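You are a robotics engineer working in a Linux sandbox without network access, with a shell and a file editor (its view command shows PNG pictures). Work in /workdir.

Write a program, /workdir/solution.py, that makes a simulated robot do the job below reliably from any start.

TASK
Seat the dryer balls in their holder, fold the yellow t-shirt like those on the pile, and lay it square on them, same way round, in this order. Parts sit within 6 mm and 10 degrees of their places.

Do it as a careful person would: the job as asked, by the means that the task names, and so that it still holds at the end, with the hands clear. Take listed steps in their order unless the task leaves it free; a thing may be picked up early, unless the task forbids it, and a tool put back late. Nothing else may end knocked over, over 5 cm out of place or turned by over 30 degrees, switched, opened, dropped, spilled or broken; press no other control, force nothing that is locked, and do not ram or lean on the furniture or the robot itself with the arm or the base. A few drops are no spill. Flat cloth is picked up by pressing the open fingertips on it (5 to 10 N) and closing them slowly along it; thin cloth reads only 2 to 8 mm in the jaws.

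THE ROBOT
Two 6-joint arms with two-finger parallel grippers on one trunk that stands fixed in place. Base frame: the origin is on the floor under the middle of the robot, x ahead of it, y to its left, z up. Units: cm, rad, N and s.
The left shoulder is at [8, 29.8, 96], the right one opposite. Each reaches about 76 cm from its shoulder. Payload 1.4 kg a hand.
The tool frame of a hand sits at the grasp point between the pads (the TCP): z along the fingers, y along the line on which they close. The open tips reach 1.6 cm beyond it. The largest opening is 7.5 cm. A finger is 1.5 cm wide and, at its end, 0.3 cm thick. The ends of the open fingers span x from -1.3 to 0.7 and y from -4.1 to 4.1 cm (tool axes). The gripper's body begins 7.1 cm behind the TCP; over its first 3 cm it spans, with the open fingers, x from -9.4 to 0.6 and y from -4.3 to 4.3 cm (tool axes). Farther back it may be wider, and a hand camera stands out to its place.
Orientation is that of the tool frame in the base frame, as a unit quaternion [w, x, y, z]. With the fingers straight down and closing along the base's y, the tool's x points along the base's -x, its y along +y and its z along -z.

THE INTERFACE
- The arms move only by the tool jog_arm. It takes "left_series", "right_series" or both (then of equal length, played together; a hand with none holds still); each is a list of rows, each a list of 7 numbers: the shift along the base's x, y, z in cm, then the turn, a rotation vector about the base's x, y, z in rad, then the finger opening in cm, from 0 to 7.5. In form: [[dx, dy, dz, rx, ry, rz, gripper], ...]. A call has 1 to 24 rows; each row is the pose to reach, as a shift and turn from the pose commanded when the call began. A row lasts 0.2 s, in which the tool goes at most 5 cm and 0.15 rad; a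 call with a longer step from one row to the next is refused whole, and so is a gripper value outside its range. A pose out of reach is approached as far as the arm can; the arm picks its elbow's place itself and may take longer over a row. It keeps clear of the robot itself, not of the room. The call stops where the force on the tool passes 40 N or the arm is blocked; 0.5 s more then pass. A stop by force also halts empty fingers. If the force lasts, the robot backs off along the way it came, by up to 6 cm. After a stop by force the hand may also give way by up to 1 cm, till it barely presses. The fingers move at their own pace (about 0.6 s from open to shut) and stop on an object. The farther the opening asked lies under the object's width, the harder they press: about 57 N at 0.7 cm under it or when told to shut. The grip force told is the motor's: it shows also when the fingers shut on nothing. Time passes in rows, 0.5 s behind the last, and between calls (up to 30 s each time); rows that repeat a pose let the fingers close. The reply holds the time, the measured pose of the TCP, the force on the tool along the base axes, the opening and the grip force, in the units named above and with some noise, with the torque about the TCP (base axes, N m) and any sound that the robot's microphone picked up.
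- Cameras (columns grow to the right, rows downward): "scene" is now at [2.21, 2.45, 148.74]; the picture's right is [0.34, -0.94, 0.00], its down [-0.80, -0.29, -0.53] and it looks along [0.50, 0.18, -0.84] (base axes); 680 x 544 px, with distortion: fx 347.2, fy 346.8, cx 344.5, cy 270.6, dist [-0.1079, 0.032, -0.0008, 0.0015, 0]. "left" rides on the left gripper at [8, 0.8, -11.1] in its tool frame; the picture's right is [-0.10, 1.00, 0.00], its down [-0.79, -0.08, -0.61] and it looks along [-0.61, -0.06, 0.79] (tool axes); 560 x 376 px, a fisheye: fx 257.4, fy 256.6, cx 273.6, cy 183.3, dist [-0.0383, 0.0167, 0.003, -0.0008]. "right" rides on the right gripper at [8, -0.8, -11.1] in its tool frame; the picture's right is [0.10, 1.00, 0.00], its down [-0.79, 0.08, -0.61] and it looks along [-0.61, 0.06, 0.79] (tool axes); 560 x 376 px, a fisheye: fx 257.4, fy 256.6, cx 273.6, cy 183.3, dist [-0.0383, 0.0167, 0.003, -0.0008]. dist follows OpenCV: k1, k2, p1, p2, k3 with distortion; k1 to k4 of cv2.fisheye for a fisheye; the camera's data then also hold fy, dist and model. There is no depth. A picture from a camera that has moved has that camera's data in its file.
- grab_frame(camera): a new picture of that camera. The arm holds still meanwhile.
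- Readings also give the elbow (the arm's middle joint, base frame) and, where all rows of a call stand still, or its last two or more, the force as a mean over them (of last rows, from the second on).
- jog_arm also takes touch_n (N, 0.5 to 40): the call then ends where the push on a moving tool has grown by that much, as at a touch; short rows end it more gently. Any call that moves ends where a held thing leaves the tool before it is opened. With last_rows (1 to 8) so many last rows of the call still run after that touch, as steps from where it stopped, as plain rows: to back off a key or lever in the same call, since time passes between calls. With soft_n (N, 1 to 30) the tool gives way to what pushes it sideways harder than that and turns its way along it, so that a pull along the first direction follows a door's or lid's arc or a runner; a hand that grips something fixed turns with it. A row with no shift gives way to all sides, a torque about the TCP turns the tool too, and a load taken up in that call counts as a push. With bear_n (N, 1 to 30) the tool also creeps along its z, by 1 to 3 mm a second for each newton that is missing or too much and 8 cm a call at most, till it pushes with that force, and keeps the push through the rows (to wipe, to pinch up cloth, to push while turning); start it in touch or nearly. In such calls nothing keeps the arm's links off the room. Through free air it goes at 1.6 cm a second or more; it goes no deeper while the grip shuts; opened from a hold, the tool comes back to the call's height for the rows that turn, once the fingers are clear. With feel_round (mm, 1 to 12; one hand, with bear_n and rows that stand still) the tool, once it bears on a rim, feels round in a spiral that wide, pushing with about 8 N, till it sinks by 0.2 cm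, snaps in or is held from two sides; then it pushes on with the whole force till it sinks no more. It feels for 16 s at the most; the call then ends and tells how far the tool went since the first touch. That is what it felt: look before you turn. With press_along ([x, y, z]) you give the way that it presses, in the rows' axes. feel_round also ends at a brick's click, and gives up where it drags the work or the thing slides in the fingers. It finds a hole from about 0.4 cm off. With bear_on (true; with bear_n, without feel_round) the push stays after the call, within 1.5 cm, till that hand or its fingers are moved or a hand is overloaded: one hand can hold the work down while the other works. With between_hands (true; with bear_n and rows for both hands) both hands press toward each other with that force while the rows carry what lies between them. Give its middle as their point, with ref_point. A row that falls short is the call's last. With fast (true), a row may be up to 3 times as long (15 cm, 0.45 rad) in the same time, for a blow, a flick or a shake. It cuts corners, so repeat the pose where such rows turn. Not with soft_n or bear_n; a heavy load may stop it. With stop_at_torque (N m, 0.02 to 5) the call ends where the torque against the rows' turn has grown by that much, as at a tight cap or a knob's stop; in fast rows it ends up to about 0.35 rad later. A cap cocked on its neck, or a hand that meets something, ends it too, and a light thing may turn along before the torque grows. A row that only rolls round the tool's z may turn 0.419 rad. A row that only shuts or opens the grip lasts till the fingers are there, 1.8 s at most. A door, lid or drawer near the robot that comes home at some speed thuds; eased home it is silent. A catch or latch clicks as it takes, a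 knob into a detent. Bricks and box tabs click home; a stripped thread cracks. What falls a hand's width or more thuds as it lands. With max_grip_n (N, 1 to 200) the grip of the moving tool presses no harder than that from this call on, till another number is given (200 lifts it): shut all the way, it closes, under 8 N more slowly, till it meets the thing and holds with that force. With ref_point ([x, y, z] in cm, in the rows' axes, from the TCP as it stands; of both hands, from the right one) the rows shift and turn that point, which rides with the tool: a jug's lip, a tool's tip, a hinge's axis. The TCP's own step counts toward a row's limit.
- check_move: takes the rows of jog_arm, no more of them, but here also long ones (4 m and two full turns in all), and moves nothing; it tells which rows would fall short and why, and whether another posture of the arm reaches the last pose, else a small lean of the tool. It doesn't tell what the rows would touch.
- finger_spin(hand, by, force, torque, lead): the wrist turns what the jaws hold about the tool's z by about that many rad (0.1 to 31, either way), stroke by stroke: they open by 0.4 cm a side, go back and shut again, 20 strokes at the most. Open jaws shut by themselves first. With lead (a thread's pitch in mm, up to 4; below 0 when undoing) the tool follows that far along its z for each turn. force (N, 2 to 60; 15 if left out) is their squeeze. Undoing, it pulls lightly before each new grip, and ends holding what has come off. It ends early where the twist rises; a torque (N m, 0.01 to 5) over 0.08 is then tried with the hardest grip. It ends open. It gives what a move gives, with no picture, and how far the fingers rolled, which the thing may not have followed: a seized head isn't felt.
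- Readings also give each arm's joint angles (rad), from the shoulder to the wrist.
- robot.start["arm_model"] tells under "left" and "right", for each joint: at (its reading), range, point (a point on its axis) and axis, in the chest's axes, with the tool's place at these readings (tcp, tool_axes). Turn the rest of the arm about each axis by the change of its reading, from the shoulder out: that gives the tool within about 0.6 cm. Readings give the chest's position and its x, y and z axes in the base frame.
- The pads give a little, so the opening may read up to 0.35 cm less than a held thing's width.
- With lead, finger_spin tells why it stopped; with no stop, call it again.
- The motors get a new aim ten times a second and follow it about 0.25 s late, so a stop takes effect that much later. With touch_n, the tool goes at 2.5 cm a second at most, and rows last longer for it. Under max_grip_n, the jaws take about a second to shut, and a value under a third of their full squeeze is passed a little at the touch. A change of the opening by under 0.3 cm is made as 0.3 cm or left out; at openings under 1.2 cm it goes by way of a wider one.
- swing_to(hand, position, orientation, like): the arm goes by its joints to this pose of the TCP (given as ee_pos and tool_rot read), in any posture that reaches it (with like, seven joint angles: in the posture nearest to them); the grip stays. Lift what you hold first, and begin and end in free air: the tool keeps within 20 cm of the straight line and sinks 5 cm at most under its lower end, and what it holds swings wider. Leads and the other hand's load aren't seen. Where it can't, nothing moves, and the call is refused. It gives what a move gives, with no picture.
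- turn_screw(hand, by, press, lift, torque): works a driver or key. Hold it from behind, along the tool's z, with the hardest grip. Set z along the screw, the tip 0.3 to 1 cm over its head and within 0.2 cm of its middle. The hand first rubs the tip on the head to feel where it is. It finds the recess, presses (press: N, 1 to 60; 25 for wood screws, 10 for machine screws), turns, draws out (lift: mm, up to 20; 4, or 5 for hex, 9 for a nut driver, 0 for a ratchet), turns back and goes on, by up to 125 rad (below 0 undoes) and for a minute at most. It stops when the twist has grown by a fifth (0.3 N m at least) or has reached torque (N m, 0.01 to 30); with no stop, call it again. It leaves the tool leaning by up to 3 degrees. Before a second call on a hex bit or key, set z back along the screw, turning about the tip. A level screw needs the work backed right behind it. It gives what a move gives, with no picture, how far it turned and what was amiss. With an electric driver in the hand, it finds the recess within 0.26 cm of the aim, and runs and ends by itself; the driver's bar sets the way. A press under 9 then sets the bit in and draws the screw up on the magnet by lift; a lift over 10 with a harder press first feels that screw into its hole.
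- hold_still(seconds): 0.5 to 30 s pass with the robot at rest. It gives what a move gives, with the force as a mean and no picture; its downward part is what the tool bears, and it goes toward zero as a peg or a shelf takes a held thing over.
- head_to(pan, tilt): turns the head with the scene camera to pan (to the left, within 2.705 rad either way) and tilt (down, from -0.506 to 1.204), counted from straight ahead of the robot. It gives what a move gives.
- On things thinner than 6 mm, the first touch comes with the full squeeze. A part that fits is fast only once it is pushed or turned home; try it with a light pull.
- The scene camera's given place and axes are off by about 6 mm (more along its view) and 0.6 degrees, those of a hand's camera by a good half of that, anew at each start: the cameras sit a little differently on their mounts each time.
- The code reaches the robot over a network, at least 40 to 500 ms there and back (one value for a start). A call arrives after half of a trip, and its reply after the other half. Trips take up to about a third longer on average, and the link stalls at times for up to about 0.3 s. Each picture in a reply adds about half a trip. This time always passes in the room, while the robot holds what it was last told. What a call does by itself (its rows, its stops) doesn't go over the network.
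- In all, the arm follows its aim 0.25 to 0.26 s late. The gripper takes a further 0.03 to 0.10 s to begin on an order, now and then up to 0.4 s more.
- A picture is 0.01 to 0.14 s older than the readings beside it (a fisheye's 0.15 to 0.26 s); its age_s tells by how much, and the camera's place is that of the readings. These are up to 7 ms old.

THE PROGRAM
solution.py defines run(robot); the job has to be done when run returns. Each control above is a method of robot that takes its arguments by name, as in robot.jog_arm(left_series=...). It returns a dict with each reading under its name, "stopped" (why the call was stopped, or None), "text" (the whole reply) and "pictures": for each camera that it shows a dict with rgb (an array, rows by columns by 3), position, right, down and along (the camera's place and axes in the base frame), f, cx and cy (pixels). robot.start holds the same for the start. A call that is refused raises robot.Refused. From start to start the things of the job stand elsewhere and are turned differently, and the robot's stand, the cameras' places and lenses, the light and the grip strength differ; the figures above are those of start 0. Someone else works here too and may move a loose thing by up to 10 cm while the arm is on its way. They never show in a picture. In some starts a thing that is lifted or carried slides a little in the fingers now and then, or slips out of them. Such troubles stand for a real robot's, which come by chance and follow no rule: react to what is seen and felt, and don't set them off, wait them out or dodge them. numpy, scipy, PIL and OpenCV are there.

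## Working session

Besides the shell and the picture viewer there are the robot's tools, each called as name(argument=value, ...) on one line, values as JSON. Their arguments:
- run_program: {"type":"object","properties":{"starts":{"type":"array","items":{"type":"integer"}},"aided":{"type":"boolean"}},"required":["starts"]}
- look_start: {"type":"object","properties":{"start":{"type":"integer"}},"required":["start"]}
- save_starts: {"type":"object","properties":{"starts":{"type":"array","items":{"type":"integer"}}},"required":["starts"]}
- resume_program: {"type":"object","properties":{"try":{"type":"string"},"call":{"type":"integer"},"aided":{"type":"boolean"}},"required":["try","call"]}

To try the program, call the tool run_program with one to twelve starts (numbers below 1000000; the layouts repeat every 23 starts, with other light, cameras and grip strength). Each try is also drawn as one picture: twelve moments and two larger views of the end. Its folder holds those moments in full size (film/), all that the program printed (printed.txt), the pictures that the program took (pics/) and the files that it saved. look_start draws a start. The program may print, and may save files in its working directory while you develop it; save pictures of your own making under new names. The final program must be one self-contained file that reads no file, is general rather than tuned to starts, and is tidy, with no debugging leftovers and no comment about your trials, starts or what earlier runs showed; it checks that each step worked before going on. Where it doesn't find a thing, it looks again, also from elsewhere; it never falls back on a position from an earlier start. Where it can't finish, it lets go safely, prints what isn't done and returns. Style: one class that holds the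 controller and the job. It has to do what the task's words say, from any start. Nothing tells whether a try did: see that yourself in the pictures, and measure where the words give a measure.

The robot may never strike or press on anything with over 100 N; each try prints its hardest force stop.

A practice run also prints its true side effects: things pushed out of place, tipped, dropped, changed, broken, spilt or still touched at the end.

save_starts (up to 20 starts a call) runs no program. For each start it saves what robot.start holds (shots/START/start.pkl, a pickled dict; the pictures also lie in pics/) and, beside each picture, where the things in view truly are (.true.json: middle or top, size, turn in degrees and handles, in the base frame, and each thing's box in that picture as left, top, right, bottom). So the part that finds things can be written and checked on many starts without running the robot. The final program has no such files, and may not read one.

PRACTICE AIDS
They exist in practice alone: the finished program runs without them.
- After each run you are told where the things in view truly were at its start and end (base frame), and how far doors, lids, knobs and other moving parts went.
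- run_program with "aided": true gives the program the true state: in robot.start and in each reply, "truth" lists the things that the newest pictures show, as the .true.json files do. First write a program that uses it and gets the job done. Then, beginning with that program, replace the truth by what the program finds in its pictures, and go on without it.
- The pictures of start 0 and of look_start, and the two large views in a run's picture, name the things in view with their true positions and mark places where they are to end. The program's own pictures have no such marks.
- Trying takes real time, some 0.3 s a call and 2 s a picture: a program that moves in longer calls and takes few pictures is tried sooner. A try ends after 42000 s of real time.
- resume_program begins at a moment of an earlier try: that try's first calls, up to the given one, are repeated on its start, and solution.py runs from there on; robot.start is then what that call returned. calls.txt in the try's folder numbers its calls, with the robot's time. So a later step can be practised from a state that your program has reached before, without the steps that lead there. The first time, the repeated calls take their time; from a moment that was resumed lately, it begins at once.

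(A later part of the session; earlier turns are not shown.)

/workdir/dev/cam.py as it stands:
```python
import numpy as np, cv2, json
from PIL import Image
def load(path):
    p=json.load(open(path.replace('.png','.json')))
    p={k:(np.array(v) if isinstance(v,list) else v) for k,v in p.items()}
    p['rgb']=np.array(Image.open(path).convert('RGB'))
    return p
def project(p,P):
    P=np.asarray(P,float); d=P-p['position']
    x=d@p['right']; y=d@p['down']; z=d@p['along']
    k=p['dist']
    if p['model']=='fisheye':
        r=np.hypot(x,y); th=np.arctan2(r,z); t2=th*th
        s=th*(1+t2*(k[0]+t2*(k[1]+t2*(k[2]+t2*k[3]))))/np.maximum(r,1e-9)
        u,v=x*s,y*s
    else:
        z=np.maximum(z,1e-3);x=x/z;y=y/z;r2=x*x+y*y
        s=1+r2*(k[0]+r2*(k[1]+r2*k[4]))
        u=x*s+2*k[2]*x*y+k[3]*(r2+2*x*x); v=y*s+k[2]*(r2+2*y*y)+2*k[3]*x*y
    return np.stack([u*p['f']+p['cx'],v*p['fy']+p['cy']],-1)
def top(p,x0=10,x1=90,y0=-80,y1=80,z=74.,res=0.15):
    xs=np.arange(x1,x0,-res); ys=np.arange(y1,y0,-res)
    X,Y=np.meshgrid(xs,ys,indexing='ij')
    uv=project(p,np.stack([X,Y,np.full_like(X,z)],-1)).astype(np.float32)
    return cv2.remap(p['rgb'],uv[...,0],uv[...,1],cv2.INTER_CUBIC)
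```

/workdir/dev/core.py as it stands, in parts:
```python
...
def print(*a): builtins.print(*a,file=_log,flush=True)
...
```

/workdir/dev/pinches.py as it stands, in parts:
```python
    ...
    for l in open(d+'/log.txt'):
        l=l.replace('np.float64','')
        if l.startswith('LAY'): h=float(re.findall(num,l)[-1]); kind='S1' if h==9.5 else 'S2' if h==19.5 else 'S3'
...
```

```bash
cd /workdir; for r in 025 030 033 034 035 036 037 038 039 040 041 042 043 044; do for d in runs/${r}_*; do [ -f $d/log.txt ] && awk -v d=$d '/^(LAY|SIDE|HALF|DRAG|BALL|HEAP|SLIDE)/{st=$1} /STOPPED/{print d, st, substr($0,1,200)} /drawn False/{print d, st, substr($0,1,170)}' $d/log.txt; done; done 2>/dev/null | sed 's/np.float64//g; s/array//g; s/  */ /g' | cut -c6-230; ls runs | cut -c1-3 | uniq -c | tail -22
```

```text
025_start240 STOPPED 5.9 stopped in row 17 (right hand): the arm was blocked (forearm on something outside); the commanded pose is now the measured one [] [([12.5, 47.5, 99.9]), ([ 12.2, -42.7, 100.3])
025_start240 BALL STOPPED 25.3 stopped in row 9 (right hand): the arm was blocked (forearm on something outside); the commanded pose is now the measured one [] [([13.4, 49.5, 99.2]), ([ 11.3, -41.1, 100.9])
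025_start240 BALL STOPPED 64.2 stopped in row 3 (right hand): the arm was blocked (forearm on something outside); the commanded pose is now the measured one [] [([33.6, 55.8, 87.1]), ([ 10.5, -41.8, 101.6])
025_start240 HALF STOPPED 371.0 stopped in row 5 (right hand): the arm was blocked; the commanded pose is now the measured one [] [([ 14.9, 45.7, 100. ]), ([ 14.9, -45. , 100.3])]
025_start240 DRAG STOPPED 398.0 stopped in row 5 (right hand): the arm was blocked; the commanded pose is now the measured one [] [([ 13.6, 46.5, 100. ]), ([ 15.9, -44.4, 100.1])]
030_start257 LAY STOPPED 193.7 None [('left hand out of reach, approached as far as the arm can', "row 2 (row 2: the arm would meet the robot's body; short by 0.5 cm and 0.0 rad)")] [([ 33.9, -17.8, 76.4])]
030_start257 LAY STOPPED 195.1 None [('left hand out of reach, approached as far as the arm can', "row 1 (row 1: the arm would meet the robot's body; short by 0.7 cm and 0.017 rad)")] [([ 33.9, -17.7, 76.3])]
030_start257 LAY STOPPED 197.2 None [('left hand out of reach, approached as far as the arm can', "row 7 (row 7: the arm would meet the robot's body; short by 1.4 cm and 0.0 rad)")] [([ 33.4, -19.1, 81. ])]
030_start258 BALL STOPPED 14.8 stopped in row 8 (left hand): the held thing left the tool; the commanded pose is now the measured one [] [([46.2, 12.4, 85.5])]
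030_start261 LAY STOPPED 120.8 None [('right hand out of reach, approached as far as the arm can', 'row 7 (row 7: joint 6 at its end (1 is at the shoulder); short by 0.6 cm and 0.14 rad)')] [([29.4, -8.9, 76.2]
030_start261 LAY STOPPED 121.6 None [('right hand out of reach, approached as far as the arm can', 'row 1 (row 1: joint 6 at its end (1 is at the shoulder); short by 0.8 cm and 0.105 rad)')] [([29.4, -8.8, 77.1
030_start261 LAY STOPPED 123.0 None [('right hand out of reach, approached as far as the arm can', "row 4 (row 4: the arm would meet the robot's body; short by 0.3 cm and 0.017 rad)")] [([27.4, 0.4, 82.5]), ar
030_start261 LAY STOPPED 181.9 None [('left hand out of reach, approached as far as the arm can', "row 1 (row 1: the arm would meet the robot's body; short by 0.5 cm and 0.0 rad)")] [([ 33.9, -21.1, 76.1])]
030_start261 LAY STOPPED 182.8 None [('left hand out of reach, approached as far as the arm can', "row 1 (row 1: the arm would meet the robot's body; short by 1.2 cm and 0.0 rad)")] [([ 33.9, -21.2, 76.1])]
030_start261 LAY STOPPED 183.5 None [('left hand out of reach, approached as far as the arm can', "row 1 (row 1: the arm would meet the robot's body; short by 0.5 cm and 0.0 rad)")] [([ 33.9, -21.2, 76.1])]
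030_start261 LAY STOPPED 184.7 None [('left hand out of reach, approached as far as the arm can', "row 3 (row 3: the arm would meet the robot's body; short by 0.5 cm and 0.0 rad)")] [([ 33.8, -21.1, 76. ])]
030_start261 LAY STOPPED 185.5 None [('left hand out of reach, approached as far as the arm can', "row 1 (row 1: the arm would meet the robot's body; short by 3.4 cm and 0.0 rad)")] [([ 33.8, -21.1, 76. ])]
030_start261 LAY STOPPED 190.1 None [('left hand out of reach, approached as far as the arm can', "row 1 (row 1: the arm would meet the robot's body; short by 3.3 cm and 0.0 rad)")] [([ 33.7, -21.2, 76.1])]
030_start263 LAY STOPPED 123.0 None [('left hand out of reach, approached as far as the arm can', "row 10 (row 10: the arm would meet the robot's body; short by 1.7 cm and 0.087 rad)")] [([20.6, 33.2, 89.5]), a
030_start263 LAY STOPPED 124.0 None [('left hand out of reach, approached as far as the arm can', "row 1 (row 1: the arm would meet the robot's body; short by 1.4 cm and 0.0 rad)")] [([20.6, 33.3, 89.5]), 
030_start263 LAY STOPPED 125.7 None [('left hand out of reach, approached as far as the arm can', "row 1 (row 1: the arm would meet the robot's body; short by 3.2 cm and 0.0 rad)")] [([20.6, 33.2, 89.5]), 
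030_start263 LAY STOPPED 127.2 None [('left hand out of reach, approached as far as the arm can', "row 1 (row 1: the arm would meet the robot's body; short by 4.1 cm and 0.0 rad)")] [([20.6, 33.3, 89.4]), 
030_start265 LAY STOPPED 158.5 None [('left hand out of reach, approached as far as the arm can', "row 1 (row 1: the arm would meet the robot's body; short by 0.5 cm and 0.0 rad)")] [([ 33.9, -13. , 76. ])]
030_start265 LAY STOPPED 159.5 None [('left hand out of reach, approached as far as the arm can', "row 1 (row 1: the arm would meet the robot's body; short by 1.2 cm and 0.0 rad)")] [([ 33.9, -12.9, 76. ])]
030_start265 LAY STOPPED 160.6 None [('left hand out of reach, approached as far as the arm can', "row 1 (row 1: the arm would meet the robot's body; short by 1.2 cm and 0.0 rad)")] [([ 33.9, -12.9, 76. ])]
030_start265 LAY STOPPED 161.6 None [('left hand out of reach, approached as far as the arm can', "row 1 (row 1: the arm would meet the robot's body; short by 1.2 cm and 0.0 rad)")] [([ 33.9, -13. , 76. ])]
030_start265 LAY STOPPED 162.4 None [('left hand out of reach, approached as far as the arm can', "row 1 (row 1: the arm would meet the robot's body; short by 0.6 cm and 0.0 rad)")] [([ 33.9, -13. , 76. ])]
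030_start265 LAY STOPPED 163.6 None [('left hand out of reach, approached as far as the arm can', "row 3 (row 3: the arm would meet the robot's body; short by 0.6 cm and 0.0 rad)")] [([ 33.7, -12.7, 75.9])]
030_start265 LAY STOPPED 164.4 None [('left hand out of reach, approached as far as the arm can', "row 1 (row 1: the arm would meet the robot's body; short by 3.3 cm and 0.0 rad)")] [([ 33.7, -12.7, 75.9])]
030_start265 LAY STOPPED 171.2 None [('left hand out of reach, approached as far as the arm can', "row 1 (row 1: the arm would meet the robot's body; short by 3.3 cm and 0.0 rad)")] [([ 33.7, -12.5, 75.9])]
030_start269 LAY STOPPED 204.8 None [('right hand out of reach, approached as far as the arm can', "row 1 (row 1: the arm would meet the robot's body; short by 0.7 cm and 0.0 rad)")] [([34. , -6. , 76.5])]
030_start269 LAY STOPPED 206.1 None [('right hand out of reach, approached as far as the arm can', "row 1 (row 1: the arm would meet the robot's body; short by 0.9 cm and 0.0 rad)")] [([34. , -6. , 76.5])]
030_start269 LAY STOPPED 207.2 None [('right hand out of reach, approached as far as the arm can', "row 1 (row 1: the arm would meet the robot's body; short by 0.9 cm and 0.0 rad)")] [([34. , -6. , 76.5])]
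030_start269 LAY STOPPED 208.5 None [('right hand out of reach, approached as far as the arm can', "row 1 (row 1: the arm would meet the robot's body; short by 0.9 cm and 0.0 rad)")] [([34. , -6. , 76.5])]
030_start269 LAY STOPPED 209.4 None [('right hand out of reach, approached as far as the arm can', "row 1 (row 1: the arm would meet the robot's body; short by 0.6 cm and 0.0 rad)")] [([34. , -6. , 76.5])]
030_start269 LAY STOPPED 210.4 None [('right hand out of reach, approached as far as the arm can', "row 2 (row 2: the arm would meet the robot's body; short by 0.4 cm and 0.0 rad)")] [([33.4, -6.1, 76.2])]
030_start269 LAY STOPPED 211.3 None [('right hand out of reach, approached as far as the arm can', "row 1 (row 1: the arm would meet the robot's body; short by 3.3 cm and 0.0 rad)")] [([33.4, -6.1, 76.3])]
030_start269 HALF STOPPED 245.0 None [('right hand out of reach, approached as far as the arm can', "row 11 (row 11: the arm would meet the robot's body; short by 0.3 cm and 0.017 rad)")] [([23.6, 25.2, 92.5]), 
030_start269 HALF STOPPED 245.8 None [('right hand out of reach, approached as far as the arm can', "row 1 (row 1: the arm would meet the robot's body; short by 1.5 cm and 0.0 rad)")] [([23.8, 24. , 91.6]), arra
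030_start269 HALF STOPPED 247.2 None [('right hand out of reach, approached as far as the arm can', "row 1 (row 1: the arm would meet the robot's body; short by 4.0 cm and 0.0 rad)")] [([24.6, 20.4, 91.7]), arra
030_start269 HALF STOPPED 248.3 None [('right hand out of reach, approached as far as the arm can', "row 1 (row 1: the arm would meet the robot's body; short by 4.4 cm and 0.0 rad)")] [([25.5, 16.8, 91.9]), arra
030_start269 HALF STOPPED 249.6 None [('right hand out of reach, approached as far as the arm can', "row 1 (row 1: the arm would meet the robot's body; short by 2.9 cm and 0.122 rad)")] [([25.9, 15.3, 90.7]), ar
030_start269 HALF drawn False 249.6 [(([25.9, 15.3, 90.7]), 0.0, [0.4, -0.4, 0.0]), (([ 19.2, -31.7, 92.7]), 0.0, [-0.8, 0.1, 0.3])]
033_start286 HALF STOPPED 218.0 None [('right hand out of reach, approached as far as the arm can', 'row 5 (row 5: the arm would meet the other arm; short by 0.6 cm and 0.0 rad)')] [([31. , 5. , 74.6])]
033_start286 HALF STOPPED 219.6 None [('right hand out of reach, approached as far as the arm can', 'row 5 (row 5: the arm would meet the other arm; short by 0.6 cm and 0.0 rad)')] [([31. , 4.6, 74.5])]
033_start288 LAY STOPPED 208.0 stopped in row 17 (right hand): the force on the tool passed its limit at 40 N (the readings are from after the stop); the commanded pose is now the measured one [] [([28.7, -4. ,
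033_start288 LAY STOPPED 224.2 stopped in row 17 (right hand): the force on the tool passed its limit at 40 N (the readings are from after the stop); the commanded pose is now the measured one [] [([28.7, -3.9,
033_start290 HALF STOPPED 245.4 None [('right hand out of reach, approached as far as the arm can', 'row 4 (row 4: the arm would meet the other arm; short by 0.3 cm and 0.0 rad)')] [([37.6, 0.8, 74.7])]
033_start290 HALF STOPPED 247.6 None [('right hand out of reach, approached as far as the arm can', 'row 5 (row 5: the arm would meet the other arm; short by 0.8 cm and 0.0 rad)')] [([37.1, 0.1, 74.6])]
036_start85 STOPPED 160.7 None [('left hand out of reach, approached as far as the arm can', "row 2 (row 2: the arm would meet the robot's body; short by 0.7 cm and 0.0 rad)")] [([33.6, -4. , 76.4])]
036_start85 STOPPED 161.7 None [('left hand out of reach, approached as far as the arm can', "row 1 (row 1: the arm would meet the robot's body; short by 1.1 cm and 0.0 rad)")] [([33.6, -4. , 76.5])]
036_start85 STOPPED 162.6 None [('left hand out of reach, approached as far as the arm can', "row 1 (row 1: the arm would meet the robot's body; short by 0.7 cm and 0.0 rad)")] [([33.6, -4. , 76.5])]
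037_start85 STOPPED 164.4 None [('left hand out of reach, approached as far as the arm can', 'row 7 (row 7: the arm would meet the other arm; short by 1.5 cm and 0.0 rad)')] [([35.4, -9.3, 80.9])]
037_start85 STOPPED 165.3 None [('left hand out of reach, approached as far as the arm can', 'row 1 (row 1: the arm would meet the other arm; short by 1.0 cm and 0.0 rad)')] [([35.3, -9.1, 81.3]), ([6
037_start85 STOPPED 166.8 stopped in row 4 (right hand): the arm was blocked; the commanded pose is now the measured one [('left hand out of reach, approached as far as the arm can', 'row 3 (row 3: the arm woul
037_start85 STOPPED 168.9 None [('left hand out of reach, approached as far as the arm can', 'row 7 (row 7: the arm would meet the other arm; short by 1.3 cm and 0.0 rad)')] [([49. , -6.7, 78.9])]
037_start85 STOPPED 169.7 None [('left hand out of reach, approached as far as the arm can', 'row 1 (row 1: the arm would meet the other arm; short by 0.7 cm and 0.0 rad)')] [([49. , -6.7, 78.9])]
037_start85 STOPPED 172.3 None [('left hand out of reach, approached as far as the arm can', 'row 1 (row 1: the arm would meet the other arm; short by 1.5 cm and 0.0 rad)'), ('right hand out of reach, approache
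038_start85 SIDE STOPPED 150.7 None [('right hand out of reach, approached as far as the arm can', 'row 4 (row 4: the arm would meet the other arm; short by 1.0 cm and 0.0 rad)')] [([39.2, 14.5, 77.3])]
038_start85 SIDE STOPPED 151.5 None [('right hand out of reach, approached as far as the arm can', 'row 1 (row 1: the arm would meet the other arm; short by 4.7 cm and 0.0 rad)')] [([39.2, 14.6, 77.4])]
038_start85 SIDE STOPPED 154.2 None [('right hand out of reach, approached as far as the arm can', 'row 1 (row 1: the arm would meet the other arm; short by 0.5 cm and 0.0 rad)')] [([39.4, 14.6, 76.9])]
038_start85 SIDE drawn False 157.0 [(([65.4, 1.9, 75.8]), 0.18, [0.6, 0.7, 0.2]), (([41.6, -3.3, 77.3]), 0.0, [-0.5, 0.3, 2.1])]
038_start85 SIDE STOPPED 199.8 None [('left hand out of reach, approached as far as the arm can', 'row 2 (row 2: the arm would meet the other arm; short by 1.7 cm and 0.0 rad)')] [([ 70. , -15.9, 76.7]), 
038_start85 SIDE STOPPED 201.5 None [('left hand out of reach, approached as far as the arm can', 'row 4 (row 4: the arm would meet the other arm; short by 1.9 cm and 0.0 rad)'), ('right hand out of reach, approache
038_start85 SIDE STOPPED 202.3 None [('left hand out of reach, approached as far as the arm can', 'row 1 (row 1: the arm would meet the other arm; short by 2.0 cm and 0.0 rad)')] [([ 39.8, -21.8, 77.5]), 
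040_start85 HALF STOPPED 240.2 None [('right hand out of reach, approached as far as the arm can', 'row 1 (row 1: the arm would meet the other arm; short by 3.8 cm and 0.0 rad)')] [([50.3, -3.1, 78.2])]
041_start299 SIDE STOPPED 190.6 None [('right hand out of reach, approached as far as the arm can', 'row 7 (row 7: the arm would meet the other arm; short by 0.7 cm and 0.0 rad)')] [([59.6, -6. , 76.6])]
041_start299 SIDE STOPPED 191.5 None [('right hand out of reach, approached as far as the arm can', 'row 1 (row 1: the arm would meet the other arm; short by 4.4 cm and 0.0 rad)')] [([59.6, -6. , 76.6])]
041_start299 SIDE STOPPED 198.4 None [('right hand out of reach, approached as far as the arm can', 'row 6 (row 6: the arm would meet the other arm; short by 0.4 cm and 0.0 rad)')] [([60. , -6. , 76.5])]
041_start299 SIDE STOPPED 199.3 None [('right hand out of reach, approached as far as the arm can', 'row 1 (row 1: the arm would meet the other arm; short by 3.8 cm and 0.0 rad)')] [([60. , -6. , 76.4])]
041_start300 SIDE STOPPED 245.2 None [('left hand out of reach, approached as far as the arm can', 'row 6 (row 6: the arm would meet the other arm; short by 0.5 cm and 0.0 rad)')] [([56. , 1. , 75.2])]
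041_start300 SIDE STOPPED 246.3 None [('left hand out of reach, approached as far as the arm can', 'row 1 (row 1: the arm would meet the other arm; short by 3.8 cm and 0.0 rad)')] [([56. , 1. , 75.1])]
041_start300 SIDE STOPPED 255.6 None [('left hand out of reach, approached as far as the arm can', 'row 6 (row 6: the arm would meet the other arm; short by 1.0 cm and 0.0 rad)')] [([56.5, 0.6, 75.1])]
041_start300 SIDE STOPPED 256.6 None [('left hand out of reach, approached as far as the arm can', 'row 1 (row 1: the arm would meet the other arm; short by 3.9 cm and 0.0 rad)')] [([56.5, 0.6, 75.1])]
041_start300 SIDE STOPPED 363.0 None [('left hand out of reach, approached as far as the arm can', 'row 1 (row 1: the arm would meet the other arm; short by 3.0 cm and 0.0 rad)')] [([ 37.4, -13.4, 82.8])]
< truncated lines 76-80 >
...m and 0.0 rad)')] [([40.5, 2.2, 75.3]),
041_start302 SIDE STOPPED 208.2 None [('left hand out of reach, approached as far as the arm can', 'row 8 (row 8: the arm would meet the other arm; short by 0.6 cm and 0.0 rad)')] [([57.2, 9.9, 75.6])]
041_start302 SIDE STOPPED 209.0 None [('left hand out of reach, approached as far as the arm can', 'row 1 (row 1: the arm would meet the other arm; short by 4.1 cm and 0.0 rad)')] [([57.2, 9.9, 75.5])]
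041_start302 SIDE STOPPED 215.8 None [('left hand out of reach, approached as far as the arm can', 'row 8 (row 8: the arm would meet the other arm; short by 0.8 cm and 0.0 rad)')] [([57.5, 9.5, 75.7])]
041_start302 SIDE STOPPED 216.6 None [('left hand out of reach, approached as far as the arm can', 'row 1 (row 1: the arm would meet the other arm; short by 4.1 cm and 0.0 rad)')] [([57.5, 9.5, 75.7])]
041_start303 SIDE STOPPED 222.9 None [('left hand out of reach, approached as far as the arm can', 'row 11 (row 11: the arm would meet the other arm; short by 1.2 cm and 0.0 rad)')] [([49.8, -2.3, 76.3])]
041_start303 SIDE STOPPED 223.9 None [('left hand out of reach, approached as far as the arm can', 'row 1 (row 1: the arm would meet the other arm; short by 3.5 cm and 0.0 rad)')] [([49.8, -2.3, 76.3])]
041_start303 SIDE STOPPED 232.6 None [('left hand out of reach, approached as far as the arm can', 'row 10 (row 10: the arm would meet the other arm; short by 0.4 cm and 0.0 rad)')] [([50. , -2.4, 76.1])]
041_start303 SIDE STOPPED 233.6 None [('left hand out of reach, approached as far as the arm can', 'row 1 (row 1: the arm would meet the other arm; short by 3.7 cm and 0.0 rad)')] [([50. , -2.3, 76.1])]
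041_start304 SIDE STOPPED 193.6 None [('left hand out of reach, approached as far as the arm can', 'row 7 (row 7: the arm would meet the other arm; short by 0.3 cm and 0.0 rad)')] [([58.9, 10. , 75.2])]
041_start304 SIDE STOPPED 194.4 None [('left hand out of reach, approached as far as the arm can', 'row 1 (row 1: the arm would meet the other arm; short by 4.4 cm and 0.0 rad)')] [([58.9, 10. , 75.2])]
041_start304 SIDE STOPPED 202.3 None [('left hand out of reach, approached as far as the arm can', 'row 7 (row 7: the arm would meet the other arm; short by 0.6 cm and 0.0 rad)')] [([58.7, 10.2, 75.3])]
041_start304 SIDE STOPPED 203.1 None [('left hand out of reach, approached as far as the arm can', 'row 1 (row 1: the arm would meet the other arm; short by 4.6 cm and 0.0 rad)')] [([58.7, 10.2, 75.2])]
041_start306 SIDE STOPPED 231.5 None [('right hand out of reach, approached as far as the arm can', 'row 17 (row 17: the arm would meet the other arm; short by 0.8 cm and 0.0 rad)')] [([ 45.7, -13.1, 75.2])]
041_start306 SIDE STOPPED 232.7 None [('right hand out of reach, approached as far as the arm can', 'row 1 (row 1: the arm would meet the other arm; short by 4.5 cm and 0.0 rad)')] [([ 45.7, -13.1, 75.2])]
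041_start306 SIDE STOPPED 244.6 None [('right hand out of reach, approached as far as the arm can', 'row 17 (row 17: the arm would meet the other arm; short by 1.2 cm and 0.0 rad)')] [([ 46.1, -12.8, 75.2])]
041_start306 SIDE STOPPED 245.8 None [('right hand out of reach, approached as far as the arm can', 'row 1 (row 1: the arm would meet the other arm; short by 4.6 cm and 0.0 rad)')] [([ 46.1, -12.8, 75.2])]
041_start306 SIDE STOPPED 328.3 None [('left hand out of reach, approached as far as the arm can', 'row 11 (row 11: the arm would meet the other arm; short by 0.4 cm and 0.0 rad)')] [([51.7, 9.8, 75.8])]
041_start306 SIDE STOPPED 329.4 None [('left hand out of reach, approached as far as the arm can', 'row 1 (row 1: the arm would meet the other arm; short by 4.6 cm and 0.0 rad)')] [([51.7, 9.8, 75.8])]
041_start306 SIDE STOPPED 338.4 None [('left hand out of reach, approached as far as the arm can', 'row 11 (row 11: the arm would meet the other arm; short by 0.7 cm and 0.0 rad)')] [([52. , 9.6, 75.6])]
041_start306 SIDE STOPPED 339.4 None [('left hand out of reach, approached as far as the arm can', 'row 1 (row 1: the arm would meet the other arm; short by 3.7 cm and 0.0 rad)')] [([52. , 9.6, 75.6])]
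041_start306 SIDE STOPPED 384.8 None [('right hand out of reach, approached as far as the arm can', 'row 1 (row 1: the arm would meet the other arm; short by 0.9 cm and 0.0 rad)')] [([32. , 5.5, 85.2])]
041_start310 SIDE STOPPED 230.3 None [('right hand out of reach, approached as far as the arm can', "row 4 (row 4: the arm can't take that pose from this posture; short by 0.6 cm and 0.0 rad)")] [([40.2, 16.8, 7
041_start310 SIDE STOPPED 231.8 None [('right hand out of reach, approached as far as the arm can', "row 2 (row 2: the arm can't take that pose from this posture; short by 0.8 cm and 0.0 rad)")] [([39.8, 16.3, 7
041_start310 SIDE STOPPED 250.0 None [('left hand out of reach, approached as far as the arm can', 'row 14 (row 14: the arm would meet the other arm; short by 0.6 cm and 0.0 rad)')] [([49.2, 11.4, 75.9])]
041_start310 SIDE STOPPED 250.8 None [('left hand out of reach, approached as far as the arm can', 'row 1 (row 1: the arm would meet the other arm; short by 3.6 cm and 0.0 rad)')] [([49.2, 11.4, 75.8])]
041_start310 SIDE STOPPED 258.6 None [('left hand out of reach, approached as far as the arm can', 'row 13 (row 13: the arm would meet the other arm; short by 1.0 cm and 0.0 rad)')] [([50.8, 9.8, 75.9])]
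041_start310 SIDE STOPPED 259.4 None [('left hand out of reach, approached as far as the arm can', 'row 1 (row 1: the arm would meet the other arm; short by 4.2 cm and 0.0 rad)')] [([50.8, 9.8, 75.9])]
041_start310 SIDE STOPPED 329.1 None [('right hand out of reach, approached as far as the arm can', 'row 10 (row 10: the arm would meet the other arm; short by 0.4 cm and 0.0 rad)')] [([ 53. , -13.1, 75.7])]
041_start310 SIDE STOPPED 329.9 None [('right hand out of reach, approached as far as the arm can', 'row 1 (row 1: the arm would meet the other arm; short by 3.7 cm and 0.0 rad)')] [([ 53. , -13.1, 75.7])]
041_start310 SIDE STOPPED 337.1 None [('right hand out of reach, approached as far as the arm can', 'row 11 (row 11: the arm would meet the other arm; short by 1.1 cm and 0.0 rad)')] [([ 53.1, -12.9, 75.4])]
041_start310 SIDE STOPPED 337.9 None [('right hand out of reach, approached as far as the arm can', 'row 1 (row 1: the arm would meet the other arm; short by 3.6 cm and 0.0 rad)')] [([ 53.1, -12.9, 75.4])]
041_start310 SIDE STOPPED 375.3 None [('left hand out of reach, approached as far as the arm can', 'row 1 (row 1: the arm would meet the other arm; short by 3.1 cm and 0.0 rad)')] [([ 36.2, -10.4, 82.7])]
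041_start312 SIDE STOPPED 214.0 None [('left hand out of reach, approached as far as the arm can', 'row 10 (row 10: the arm would meet the other arm; short by 1.2 cm and 0.0 rad)')] [([56.3, 8.9, 75.9])]
041_start312 SIDE STOPPED 215.1 None [('left hand out of reach, approached as far as the arm can', 'row 1 (row 1: the arm would meet the other arm; short by 3.8 cm and 0.0 rad)')] [([56.3, 8.9, 75.9])]
041_start312 SIDE STOPPED 223.6 None [('left hand out of reach, approached as far as the arm can', 'row 9 (row 9: the arm would meet the other arm; short by 0.7 cm and 0.0 rad)')] [([56.6, 8.8, 76.2])]
041_start312 SIDE STOPPED 224.7 None [('left hand out of reach, approached as far as the arm can', 'row 1 (row 1: the arm would meet the other arm; short by 4.2 cm and 0.0 rad)')] [([56.6, 8.7, 76.2])]
041_start314 SIDE STOPPED 194.6 None [('left hand out of reach, approached as far as the arm can', 'row 15 (row 15: the arm would meet the other arm; short by 1.0 cm and 0.0 rad)')] [([51.5, 11.4, 75.6])]
041_start314 SIDE STOPPED 195.4 None [('left hand out of reach, approached as far as the arm can', 'row 1 (row 1: the arm would meet the other arm; short by 3.3 cm and 0.0 rad)')] [([51.5, 11.4, 75.6])]
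041_start314 SIDE STOPPED 204.4 None [('left hand out of reach, approached as far as the arm can', 'row 15 (row 15: the arm would meet the other arm; short by 0.5 cm and 0.0 rad)')] [([51.5, 10.7, 75.6])]
041_start314 SIDE STOPPED 205.2 None [('left hand out of reach, approached as far as the arm can', 'row 1 (row 1: the arm would meet the other arm; short by 3.4 cm and 0.0 rad)')] [([51.5, 10.7, 75.7])]
041_start314 SIDE STOPPED 277.5 None [('right hand out of reach, approached as far as the arm can', 'row 10 (row 10: the arm would meet the other arm; short by 0.6 cm and 0.0 rad)')] [([ 57.9, -13.7, 76.2])]
041_start314 SIDE STOPPED 278.3 None [('right hand out of reach, approached as far as the arm can', 'row 1 (row 1: the arm would meet the other arm; short by 3.9 cm and 0.0 rad)')] [([ 57.9, -13.7, 76.1])]
041_start314 SIDE STOPPED 285.1 None [('right hand out of reach, approached as far as the arm can', 'row 10 (row 10: the arm would meet the other arm; short by 0.8 cm and 0.0 rad)')] [([ 58.4, -13.4, 76.6])]
041_start314 SIDE STOPPED 285.9 None [('right hand out of reach, approached as far as the arm can', 'row 1 (row 1: the arm would meet the other arm; short by 3.8 cm and 0.0 rad)')] [([ 58.3, -13.4, 76.6])]
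041_start316 SIDE STOPPED 219.8 None [('right hand out of reach, approached as far as the arm can', 'row 8 (row 8: the arm would meet the other arm; short by 0.3 cm and 0.0 rad)')] [([ 63.6, -12.2, 74.6])]
041_start316 SIDE STOPPED 225.7 None [('left hand out of reach, approached as far as the arm can', 'row 6 (row 6: the arm would meet the other arm; short by 2.5 cm and 0.0 rad)')] [([33.9, -6. , 80.5])]
041_start316 SIDE STOPPED 226.8 None [('left hand out of reach, approached as far as the arm can', 'row 1 (row 1: the arm would meet the other arm; short by 2.7 cm and 0.0 rad)')] [([33.9, -6. , 80.5])]
041_start316 HALF STOPPED 335.8 None [('right hand out of reach, approached as far as the arm can', "row 2 (row 2: the arm can't take that pose from this posture; short by 1.0 cm and 0.0 rad)")] [([47.1, 13.7, 8
041_start318 SIDE STOPPED 185.7 None [('right hand out of reach, approached as far as the arm can', 'row 11 (row 11: the arm would meet the other arm; short by 0.7 cm and 0.0 rad)')] [([ 55.5, -12.4, 75.3])]
041_start318 SIDE STOPPED 186.5 None [('right hand out of reach, approached as far as the arm can', 'row 1 (row 1: the arm would meet the other arm; short by 3.6 cm and 0.0 rad)')] [([ 55.5, -12.4, 75.3])]
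041_start318 SIDE STOPPED 194.8 None [('right hand out of reach, approached as far as the arm can', 'row 11 (row 11: the arm would meet the other arm; short by 0.6 cm and 0.0 rad)')] [([ 55.6, -12.2, 75.3])]
041_start318 SIDE STOPPED 195.6 None [('right hand out of reach, approached as far as the arm can', 'row 1 (row 1: the arm would meet the other arm; short by 3.8 cm and 0.0 rad)')] [([ 55.6, -12.2, 75.3])]
041_start318 SIDE STOPPED 232.5 None [('left hand out of reach, approached as far as the arm can', 'row 6 (row 6: the arm would meet the other arm; short by 0.7 cm and 0.0 rad)')] [([ 38.5, -11.8, 82.3])]
041_start318 SIDE STOPPED 233.3 None [('left hand out of reach, approached as far as the arm can', 'row 1 (row 1: the arm would meet the other arm; short by 3.8 cm and 0.0 rad)')] [([ 38.5, -11.8, 82.3])]
041_start319 SIDE STOPPED 180.4 None [('right hand out of reach, approached as far as the arm can', 'row 11 (row 11: the arm would meet the other arm; short by 0.7 cm and 0.0 rad)')] [([ 52.8, -13.1, 75.1])]
041_start319 SIDE STOPPED 181.2 None [('right hand out of reach, approached as far as the arm can', 'row 1 (row 1: the arm would meet the other arm; short by 3.6 cm and 0.0 rad)')] [([ 52.8, -13.1, 75.1])]
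041_start319 SIDE STOPPED 189.3 None [('right hand out of reach, approached as far as the arm can', 'row 10 (row 10: the arm would meet the other arm; short by 0.4 cm and 0.0 rad)')] [([ 53.4, -12.6, 75. ])]
041_start319 SIDE STOPPED 190.1 None [('right hand out of reach, approached as far as the arm can', 'row 1 (row 1: the arm would meet the other arm; short by 3.8 cm and 0.0 rad)')] [([ 53.2, -12.6, 75. ])]
041_start319 SIDE STOPPED 227.0 None [('left hand out of reach, approached as far as the arm can', 'row 1 (row 1: the arm would meet the other arm; short by 2.2 cm and 0.0 rad)')] [([ 36.4, -10. , 83.9])]
042_start325 BALL STOPPED 50.3 stopped in row 8 (left hand): the held thing left the tool; the commanded pose is now the measured one [] [([39.8, 0.2, 85.7])]
042_start328 HALF drawn False 272.5 [(([28.6, 3.5, 80.6]), 0.08, [1.4, -1.2, -0.7]), (([27., -9., 81.]), 0.35, [1.3, -0.3, -1.0])]
042_start330 HALF STOPPED 336.7 stopped in row 9 (right hand): the force on the tool passed its limit at 41 N (the readings are from after the stop); the commanded pose is now the measured one [] [([27.8, -1.4, 
042_start330 HALF STOPPED 342.6 stopped in row 2 (right hand): the force on the tool passed its limit at 40 N (the readings are from after the stop) (hand on the other arm); the commanded pose is now the measured one
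042_start330 HALF STOPPED 345.5 stopped in row 9 (right hand): the force on the tool passed its limit at 40 N (the readings are from after the stop); the commanded pose is now the measured one [] [([28.4, -0.4, 
043_start346 HALF STOPPED 308.5 stopped in row 3 (left hand): the held thing left the tool; the commanded pose is now the measured one [] [([33. , 1.7, 77.4])]
043_start355 HALF STOPPED 261.0 None [('left hand out of reach, approached as far as the arm can', 'row 1 (row 1: the arm would meet the other arm; short by 1.2 cm and 0.017 rad)')] [([29.1, 9.7, 80.7])]
043_start355 HALF STOPPED 263.8 None [('right hand out of reach, approached as far as the arm can', 'row 2 (row 2: the arm would meet the other arm; short by 0.5 cm and 0.0 rad)')] [([29. , 9.7, 87.6]), ([
043_start359 HALF STOPPED 245.7 stopped in row 11 (left hand): the held thing left the tool; the commanded pose is now the measured one [] [([32. , 4.6, 75.1]), ([35.5, -7.1, 74.6])]
044_start370 HALF STOPPED 357.4 stopped in row 4 (right hand): the held thing left the tool; the commanded pose is now the measured one [] [([39.4, -0.9, 77.1]), ([ 36.8, -12.1, 76.6])]
044_start376 LAY STOPPED 190.4 None [('left hand out of reach, approached as far as the arm can', "row 2 (row 2: the arm can't take that pose from this posture; short by 0.5 cm and 0.0 rad)")] [([51.1, -7.4, 76
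044_start387 LAY STOPPED 162.4 stopped in row 3 (left hand): the held thing left the tool; the commanded pose is now the measured one [] [([55. , 13.3, 83.4]), ([ 55.7, -13.2, 82.6])]
044_start387 LAY drawn False 169.5 [(([62.6, 13.3, 75.9]), 0.0, [0.2, -0.8, -0.1]), (([ 64.3, -13.3, 75.7]), 0.22, [-5.9, -0.1, 0.0])]
      1 023
      1 024
      6 025
      1 026
      1 027
      1 028
      1 029
     12 030
     12 031
      3 032
     12 033
      1 034
      1 035
      1 036
      1 037
      1 038
      8 039
      1 040
     12 041
     12 042
     12 043
     12 044
```

```bash
cd /workdir; cut -c1-330 runs/044_start387/log.txt | sed -n '/LANE/,$p' | sed 's/np.float64//g; s/array//g; s/  */ /g' | tail -42 | head -30
```

```text
 shift right [-0.4 -0.1] + [ 0.1 -0.4] n 259 cost 0.21
 touch right [ 56. -13.4 74.6] target [ 55.8 -13.5 74. ] goal [ 56.1 -13.3] [-0.3, -0.2, 2.2]
 closed left 152.5 [56.2 13.1 74.5] [-1.1, 0.6, 5.6] 0.0
 closed right 152.5 [ 56. -13.2 74.5] [-1.8, -1.4, 4.2] 0.22
 shift left [-0.9 0.3] + [-0.5 1.3] n 143 cost 0.32
 touch left [56.2 13.1 74.7] target [55.9 13.1 74. ] goal [54.6 13.2] [3.1, -0.2, 1.6]
 closed left 160.8 [55. 13.2 74.4] [-1.3, 0.3, 3.9] 0.2
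 STOPPED 162.4 stopped in row 3 (left hand): the held thing left the tool; the commanded pose is now the measured one [] [([55. , 13.3, 83.4]), ([ 55.7, -13.2, 82.6])]
 drawn False 169.5 [(([62.6, 13.3, 75.9]), 0.0, [0.2, -0.8, -0.1]), (([ 64.3, -13.3, 75.7]), 0.22, [-5.9, -0.1, 0.0])]
LOOK 176.4 2228 area 553 [{'centre': [41.0, -12.7, 73.8], 'corners': [[31.0, 0.6, 69.9], [28.6, -24.7, 74.9], [62.3, -15.2, 75.4], [65.3, -11.7, 75.3]], 'top_z': 76.7, 'own_corners': [[38.0, -17.0, 74.1], [65.6, -12.5, 75.0], [35.8, -14.1, 74.8], [29.3, -2.2, 64.0]], 'lies_open': 0.43, 'neck': [30.0, -22.9, 70.8]}]
 frame [ 64.3 -15.3] 173.0 W 12.63 L 39.01 fill 0.69
LAY [([ 64.6, -12.6]), ([ 63.4, -13.8])] ((1.048528137423859), (-1.048528137423859))
 NO STANCE [([ 63.7, -12.3, 75.2]), ([ 63. , -13.9, 75. ])]
LOOK 176.4 2230 area 552 [{'centre': [41.0, -12.7, 73.8], 'corners': [[31.0, 0.6, 69.9], [28.6, -24.7, 74.9], [62.3, -15.2, 75.4], [65.3, -11.7, 75.3]], 'top_z': 76.7, 'own_corners': [[38.0, -17.0, 74.1], [65.6, -12.5, 75.0], [35.8, -14.1, 74.8], [29.3, -2.2, 64.0]], 'lies_open': 0.43, 'neck': [30.0, -22.9, 70.8]}]
 frame [ 64.3 -15.3] 173.0 W 12.63 L 39.03 fill 0.69
LAY [([ 64.6, -12.6]), ([ 63.4, -13.8])] ((1.048528137423859), (-1.048528137423859))
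 NO STANCE [([ 63.7, -12.3, 75.2]), ([ 63. , -13.9, 75. ])]
LOOK 176.4 2232 area 552 [{'centre': [41.0, -12.7, 73.8], 'corners': [[31.0, 0.6, 69.9], [28.6, -24.7, 74.9], [62.3, -15.2, 75.4], [65.3, -11.7, 75.3]], 'top_z': 76.7, 'own_corners': [[38.0, -17.0, 74.1], [65.6, -12.5, 75.0], [35.8, -14.1, 74.8], [29.3, -2.2, 64.0]], 'lies_open': 0.43, 'neck': [30.0, -22.9, 70.8]}]
 frame [ 64.3 -15.3] 173.0 W 12.63 L 39.03 fill 0.69
LAY [([ 64.6, -12.6]), ([ 63.4, -13.8])] ((1.048528137423859), (-1.048528137423859))
 NO STANCE [([ 63.7, -12.3, 75.2]), ([ 63. , -13.9, 75. ])]
LOOK 176.4 2235 area 553 [{'centre': [41.0, -12.7, 73.8], 'corners': [[31.0, 0.6, 69.9], [28.6, -24.7, 74.9], [62.3, -15.2, 75.4], [65.3, -11.7, 75.3]], 'top_z': 76.7, 'own_corners': [[38.0, -17.0, 74.1], [65.6, -12.5, 75.0], [35.8, -14.1, 74.8], [29.3, -2.2, 64.0]], 'lies_open': 0.43, 'neck': [30.0, -22.9, 70.8]}]
 frame [ 63.8 -16.8] 168.0 W 13.01 L 39.53 fill 0.69
LAY [([ 64.6, -12.6]), ([ 62.8, -14.2])] ((1.404159457879236), (-1.404159457879236))
 NO STANCE [([ 63.7, -12.3, 75.2]), ([ 62.4, -14.3, 75. ])]
LOOK 176.4 2237 area 553 [{'centre': [41.0, -12.7, 73.8], 'corners': [[31.0, 0.6, 69.9], [28.6, -24.7, 74.9], [62.3, -15.2, 75.4], [65.3, -11.7, 75.3]], 'top_z': 76.7, 'own_corners': [[38.0, -17.0, 74.1], [65.6, -12.5, 75.0], [35.8, -14.1, 74.8], [29.3, -2.2, 64.0]], 'lies_open': 0.43, 'neck': [30.0, -22.9, 70.8]}]
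 frame [ 64.3 -15.3] 173.0 W 12.63 L 39.03 fill 0.69
LAY [([ 64.6, -12.6]), ([ 63.4, -13.8])] ((1.048528137423859), (-1.048528137423859))
 NO STANCE [([ 63.7, -12.3, 75.2]), ([ 63. , -13.9, 75. ])]
LOOK 176.4 2239 area 552 [{'centre': [41.0, -12.7, 73.8], 'corners': [[31.0, 0.6, 69.9], [28.6, -24.7, 74.9], [62.3, -15.2, 75.4], [65.3, -11.7, 75.3]], 'top_z': 76.7, 'own_corners': [[38.0, -17.0, 74.1], [65.6, -12.5, 75.0], [35.8, -14.1, 74.8], [29.3, -2.2, 64.0]], 'lies_open': 0.43, 'neck': [30.0, -22.9, 70.8]}]
```

```bash
cd /workdir; cat > dev/land.py <<'EOF'
"""true landing of the packet in the pile's frame"""
import sys,glob,re,ast,numpy as np
np.set_printoptions(precision=1,suppress=True,linewidth=200)
for d in sorted(glob.glob(f'/workdir/runs/{sys.argv[1]}_*')):
    L=open(d+'/log.txt').read()
    if 'WATCH' not in L: continue
    st=int(d.split('start')[1]); sv=re.findall(r'pile \[ *(\S+) +(\S+?) *\] (\S+)',L)[-1]
    dr=re.findall(r'turn (\S+) lift',L)[-1]; tow=re.findall(r'tow bend (\S+) ok (\S+) len (\S+)',L)[-1]
    W=re.findall(r'(WATCH|RESULT) \[ *(\S+) +(\S+?) *\] (\S+) (\S+) (\S+)',L)
    print(st,'L%d'%(st%23),sv,'turn',dr,'bend',round(float(tow[0])),tow[1],round(float(tow[2])))
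    print('    est  ',' | '.join(f'{w[1]},{w[2]} x{(float(w[2])-float(w[1]))*.707:.1f} {float(w[3]):.0f}d {float(w[4]):.1f}x{float(w[5]):.1f}' for w in W))
    T=ast.literal_eval('['+[l for l in L.splitlines() if l.startswith('LOOK')][-1].split('[',1)[1])
    y=[t for t in T if 'neck' in t and 'lies_open' in t]; r=[t for t in T if 'size' in t]
    if y and r:
        y=y[0]; r=r[0]; a=np.radians(r['yaw']+90); R=np.array([[np.cos(a),np.sin(a)],[-np.sin(a),np.cos(a)]])
        f=lambda p:(np.array(p)[...,:2]-r['centre'][:2])@R.T
        print('    true ',str(f(y['corners'])).replace('\n',''),'neck',f(y['neck']),'c',f(y['centre']),'top',round(y['top_z']-78.1,1),y['lies_open'],'dyaw',round(r['yaw']+90-float(sv[2]),1))
EOF
python3 dev/land.py 044 | sed 's/  */ /g'; S=380 C=5 D=30 P='[-1]' Z=79.5 python3 dev/ends.py 044
```

```text
373 L5 ('62.2', '-40.7', '-18.0') turn -19.66 bend 2 False 69
 est 2.9,0.7 x-1.6 -2d 23.0x17.9 | 0.3,-0.4 x-0.5 -3d 22.5x18.2 | -0.6,-0.7 x-0.1 0d 22.5x18.7
376 L8 ('39.7', '-64.1', '-3.0') turn -2.92 bend 21 True 63
 est 0.3,1.7 x1.0 6d 18.6x17.0 | -1.2,1.2 x1.7 3d 18.6x17.0 | -1.2,1.1 x1.6 3d 19.0x17.0
 true [[-10.8 8. ] [-10.5 -6.7] [ 6.8 -7.8] [ 7.1 9.1]] neck [7. 1.] c [-2.1 0.7] top 4.1 0.26 dyaw -2.0
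377 L9 ('56.5', '-40.9', '30.0') turn 25.94 bend 13 True 44
 est -1.4,-1. x0.3 -12d 18.5x23.1 | -0.5,-1.3 x-0.6 -1d 17.9x21.1 | -0.6,-1.4 x-0.6 0d 18.5x21.2
380 L12 ('45.5', '-40.6', '24.75') turn 16.63 bend 11 True 32
 est -1.1,-0.7 x0.3 0d 20.0x20.9 | -1.2,-0.8 x0.3 1d 20.0x20.9
 true [[ 5.7 8.8] [ -9.9 8.1] [-10.3 -10. ] [ 9. -4.7]] neck [ 7. -0.8] c [-2.1 -0.1] top 4.1 0.28 dyaw -0.8
383 L15 ('60.8', '-54.7', '14.25') turn 14.49 bend 20 True 64
 est 1.4,0.2 x-0.8 0d 20.3x19.3 | 0.2,-0.3 x-0.4 1d 20.5x19.5 | 0.2,-0.4 x-0.4 1d 20.6x19.4
384 L16 ('48.7', '-48.8', '-24.0') turn -22.74 bend 18 True 67
 est -1.8,2.2 x2.8 1d 21.0x16.2 | -1.9,1.9 x2.7 4d 20.7x16.8 | -2.,1.6 x2.5 4d 20.6x17.3
 true [[-11.7 8.8] [-10.7 -6. ] [ 7.2 -4.8] [ 5.6 11.2]] neck [6.6 3. ] c [-2.7 1.6] top 3.7 0.26 dyaw -1.0
388 L20 ('46.6', '-55.3', '27.75') turn 22.01 bend 20 True 56
 est -0.1,1.8 x1.3 5d 20.9x22.7 | -0.9,1.4 x1.6 4d 20.9x22.5 | -1.,1.5 x1.8 4d 21.0x22.8
 true [[ 6.1 11.9] [ -8.4 8.4] [-10.4 -7.5] [ 5. -10.2]] neck [ 8.1 -1.7] c [-1.2 0.3] top 3.7 0.31 dyaw -0.8
390 L22 ('50.2', '-53.3', '19.5') turn 23.93 bend 18 True 55
 est 0.8,1.2 x0.3 1d 19.8x20.2 | -0.4,0.3 x0.5 2d 19.5x20.4 | -0.6,0.3 x0.6 2d 19.8x20.9
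391 L0 ('58.6', '-21.1', '-23.25') turn -21.01 bend 11 True 56
 est 0.7,1.7 x0.7 -6d 19.5x17.0 | 0.,0.2 x0.1 2d 19.7x17.4 | 0.,-1.1 x-0.8 4d 19.8x19.3
395 L4 ('50.8', '-55.8', '36.75') turn 30.38 bend 16 True 48
 est 1.,0.4 x-0.4 -5d 20.0x19.0 | 0.5,-0.8 x-0.9 0d 19.6x18.8 | 0.3,-0.9 x-0.8 0d 19.7x19.1
```

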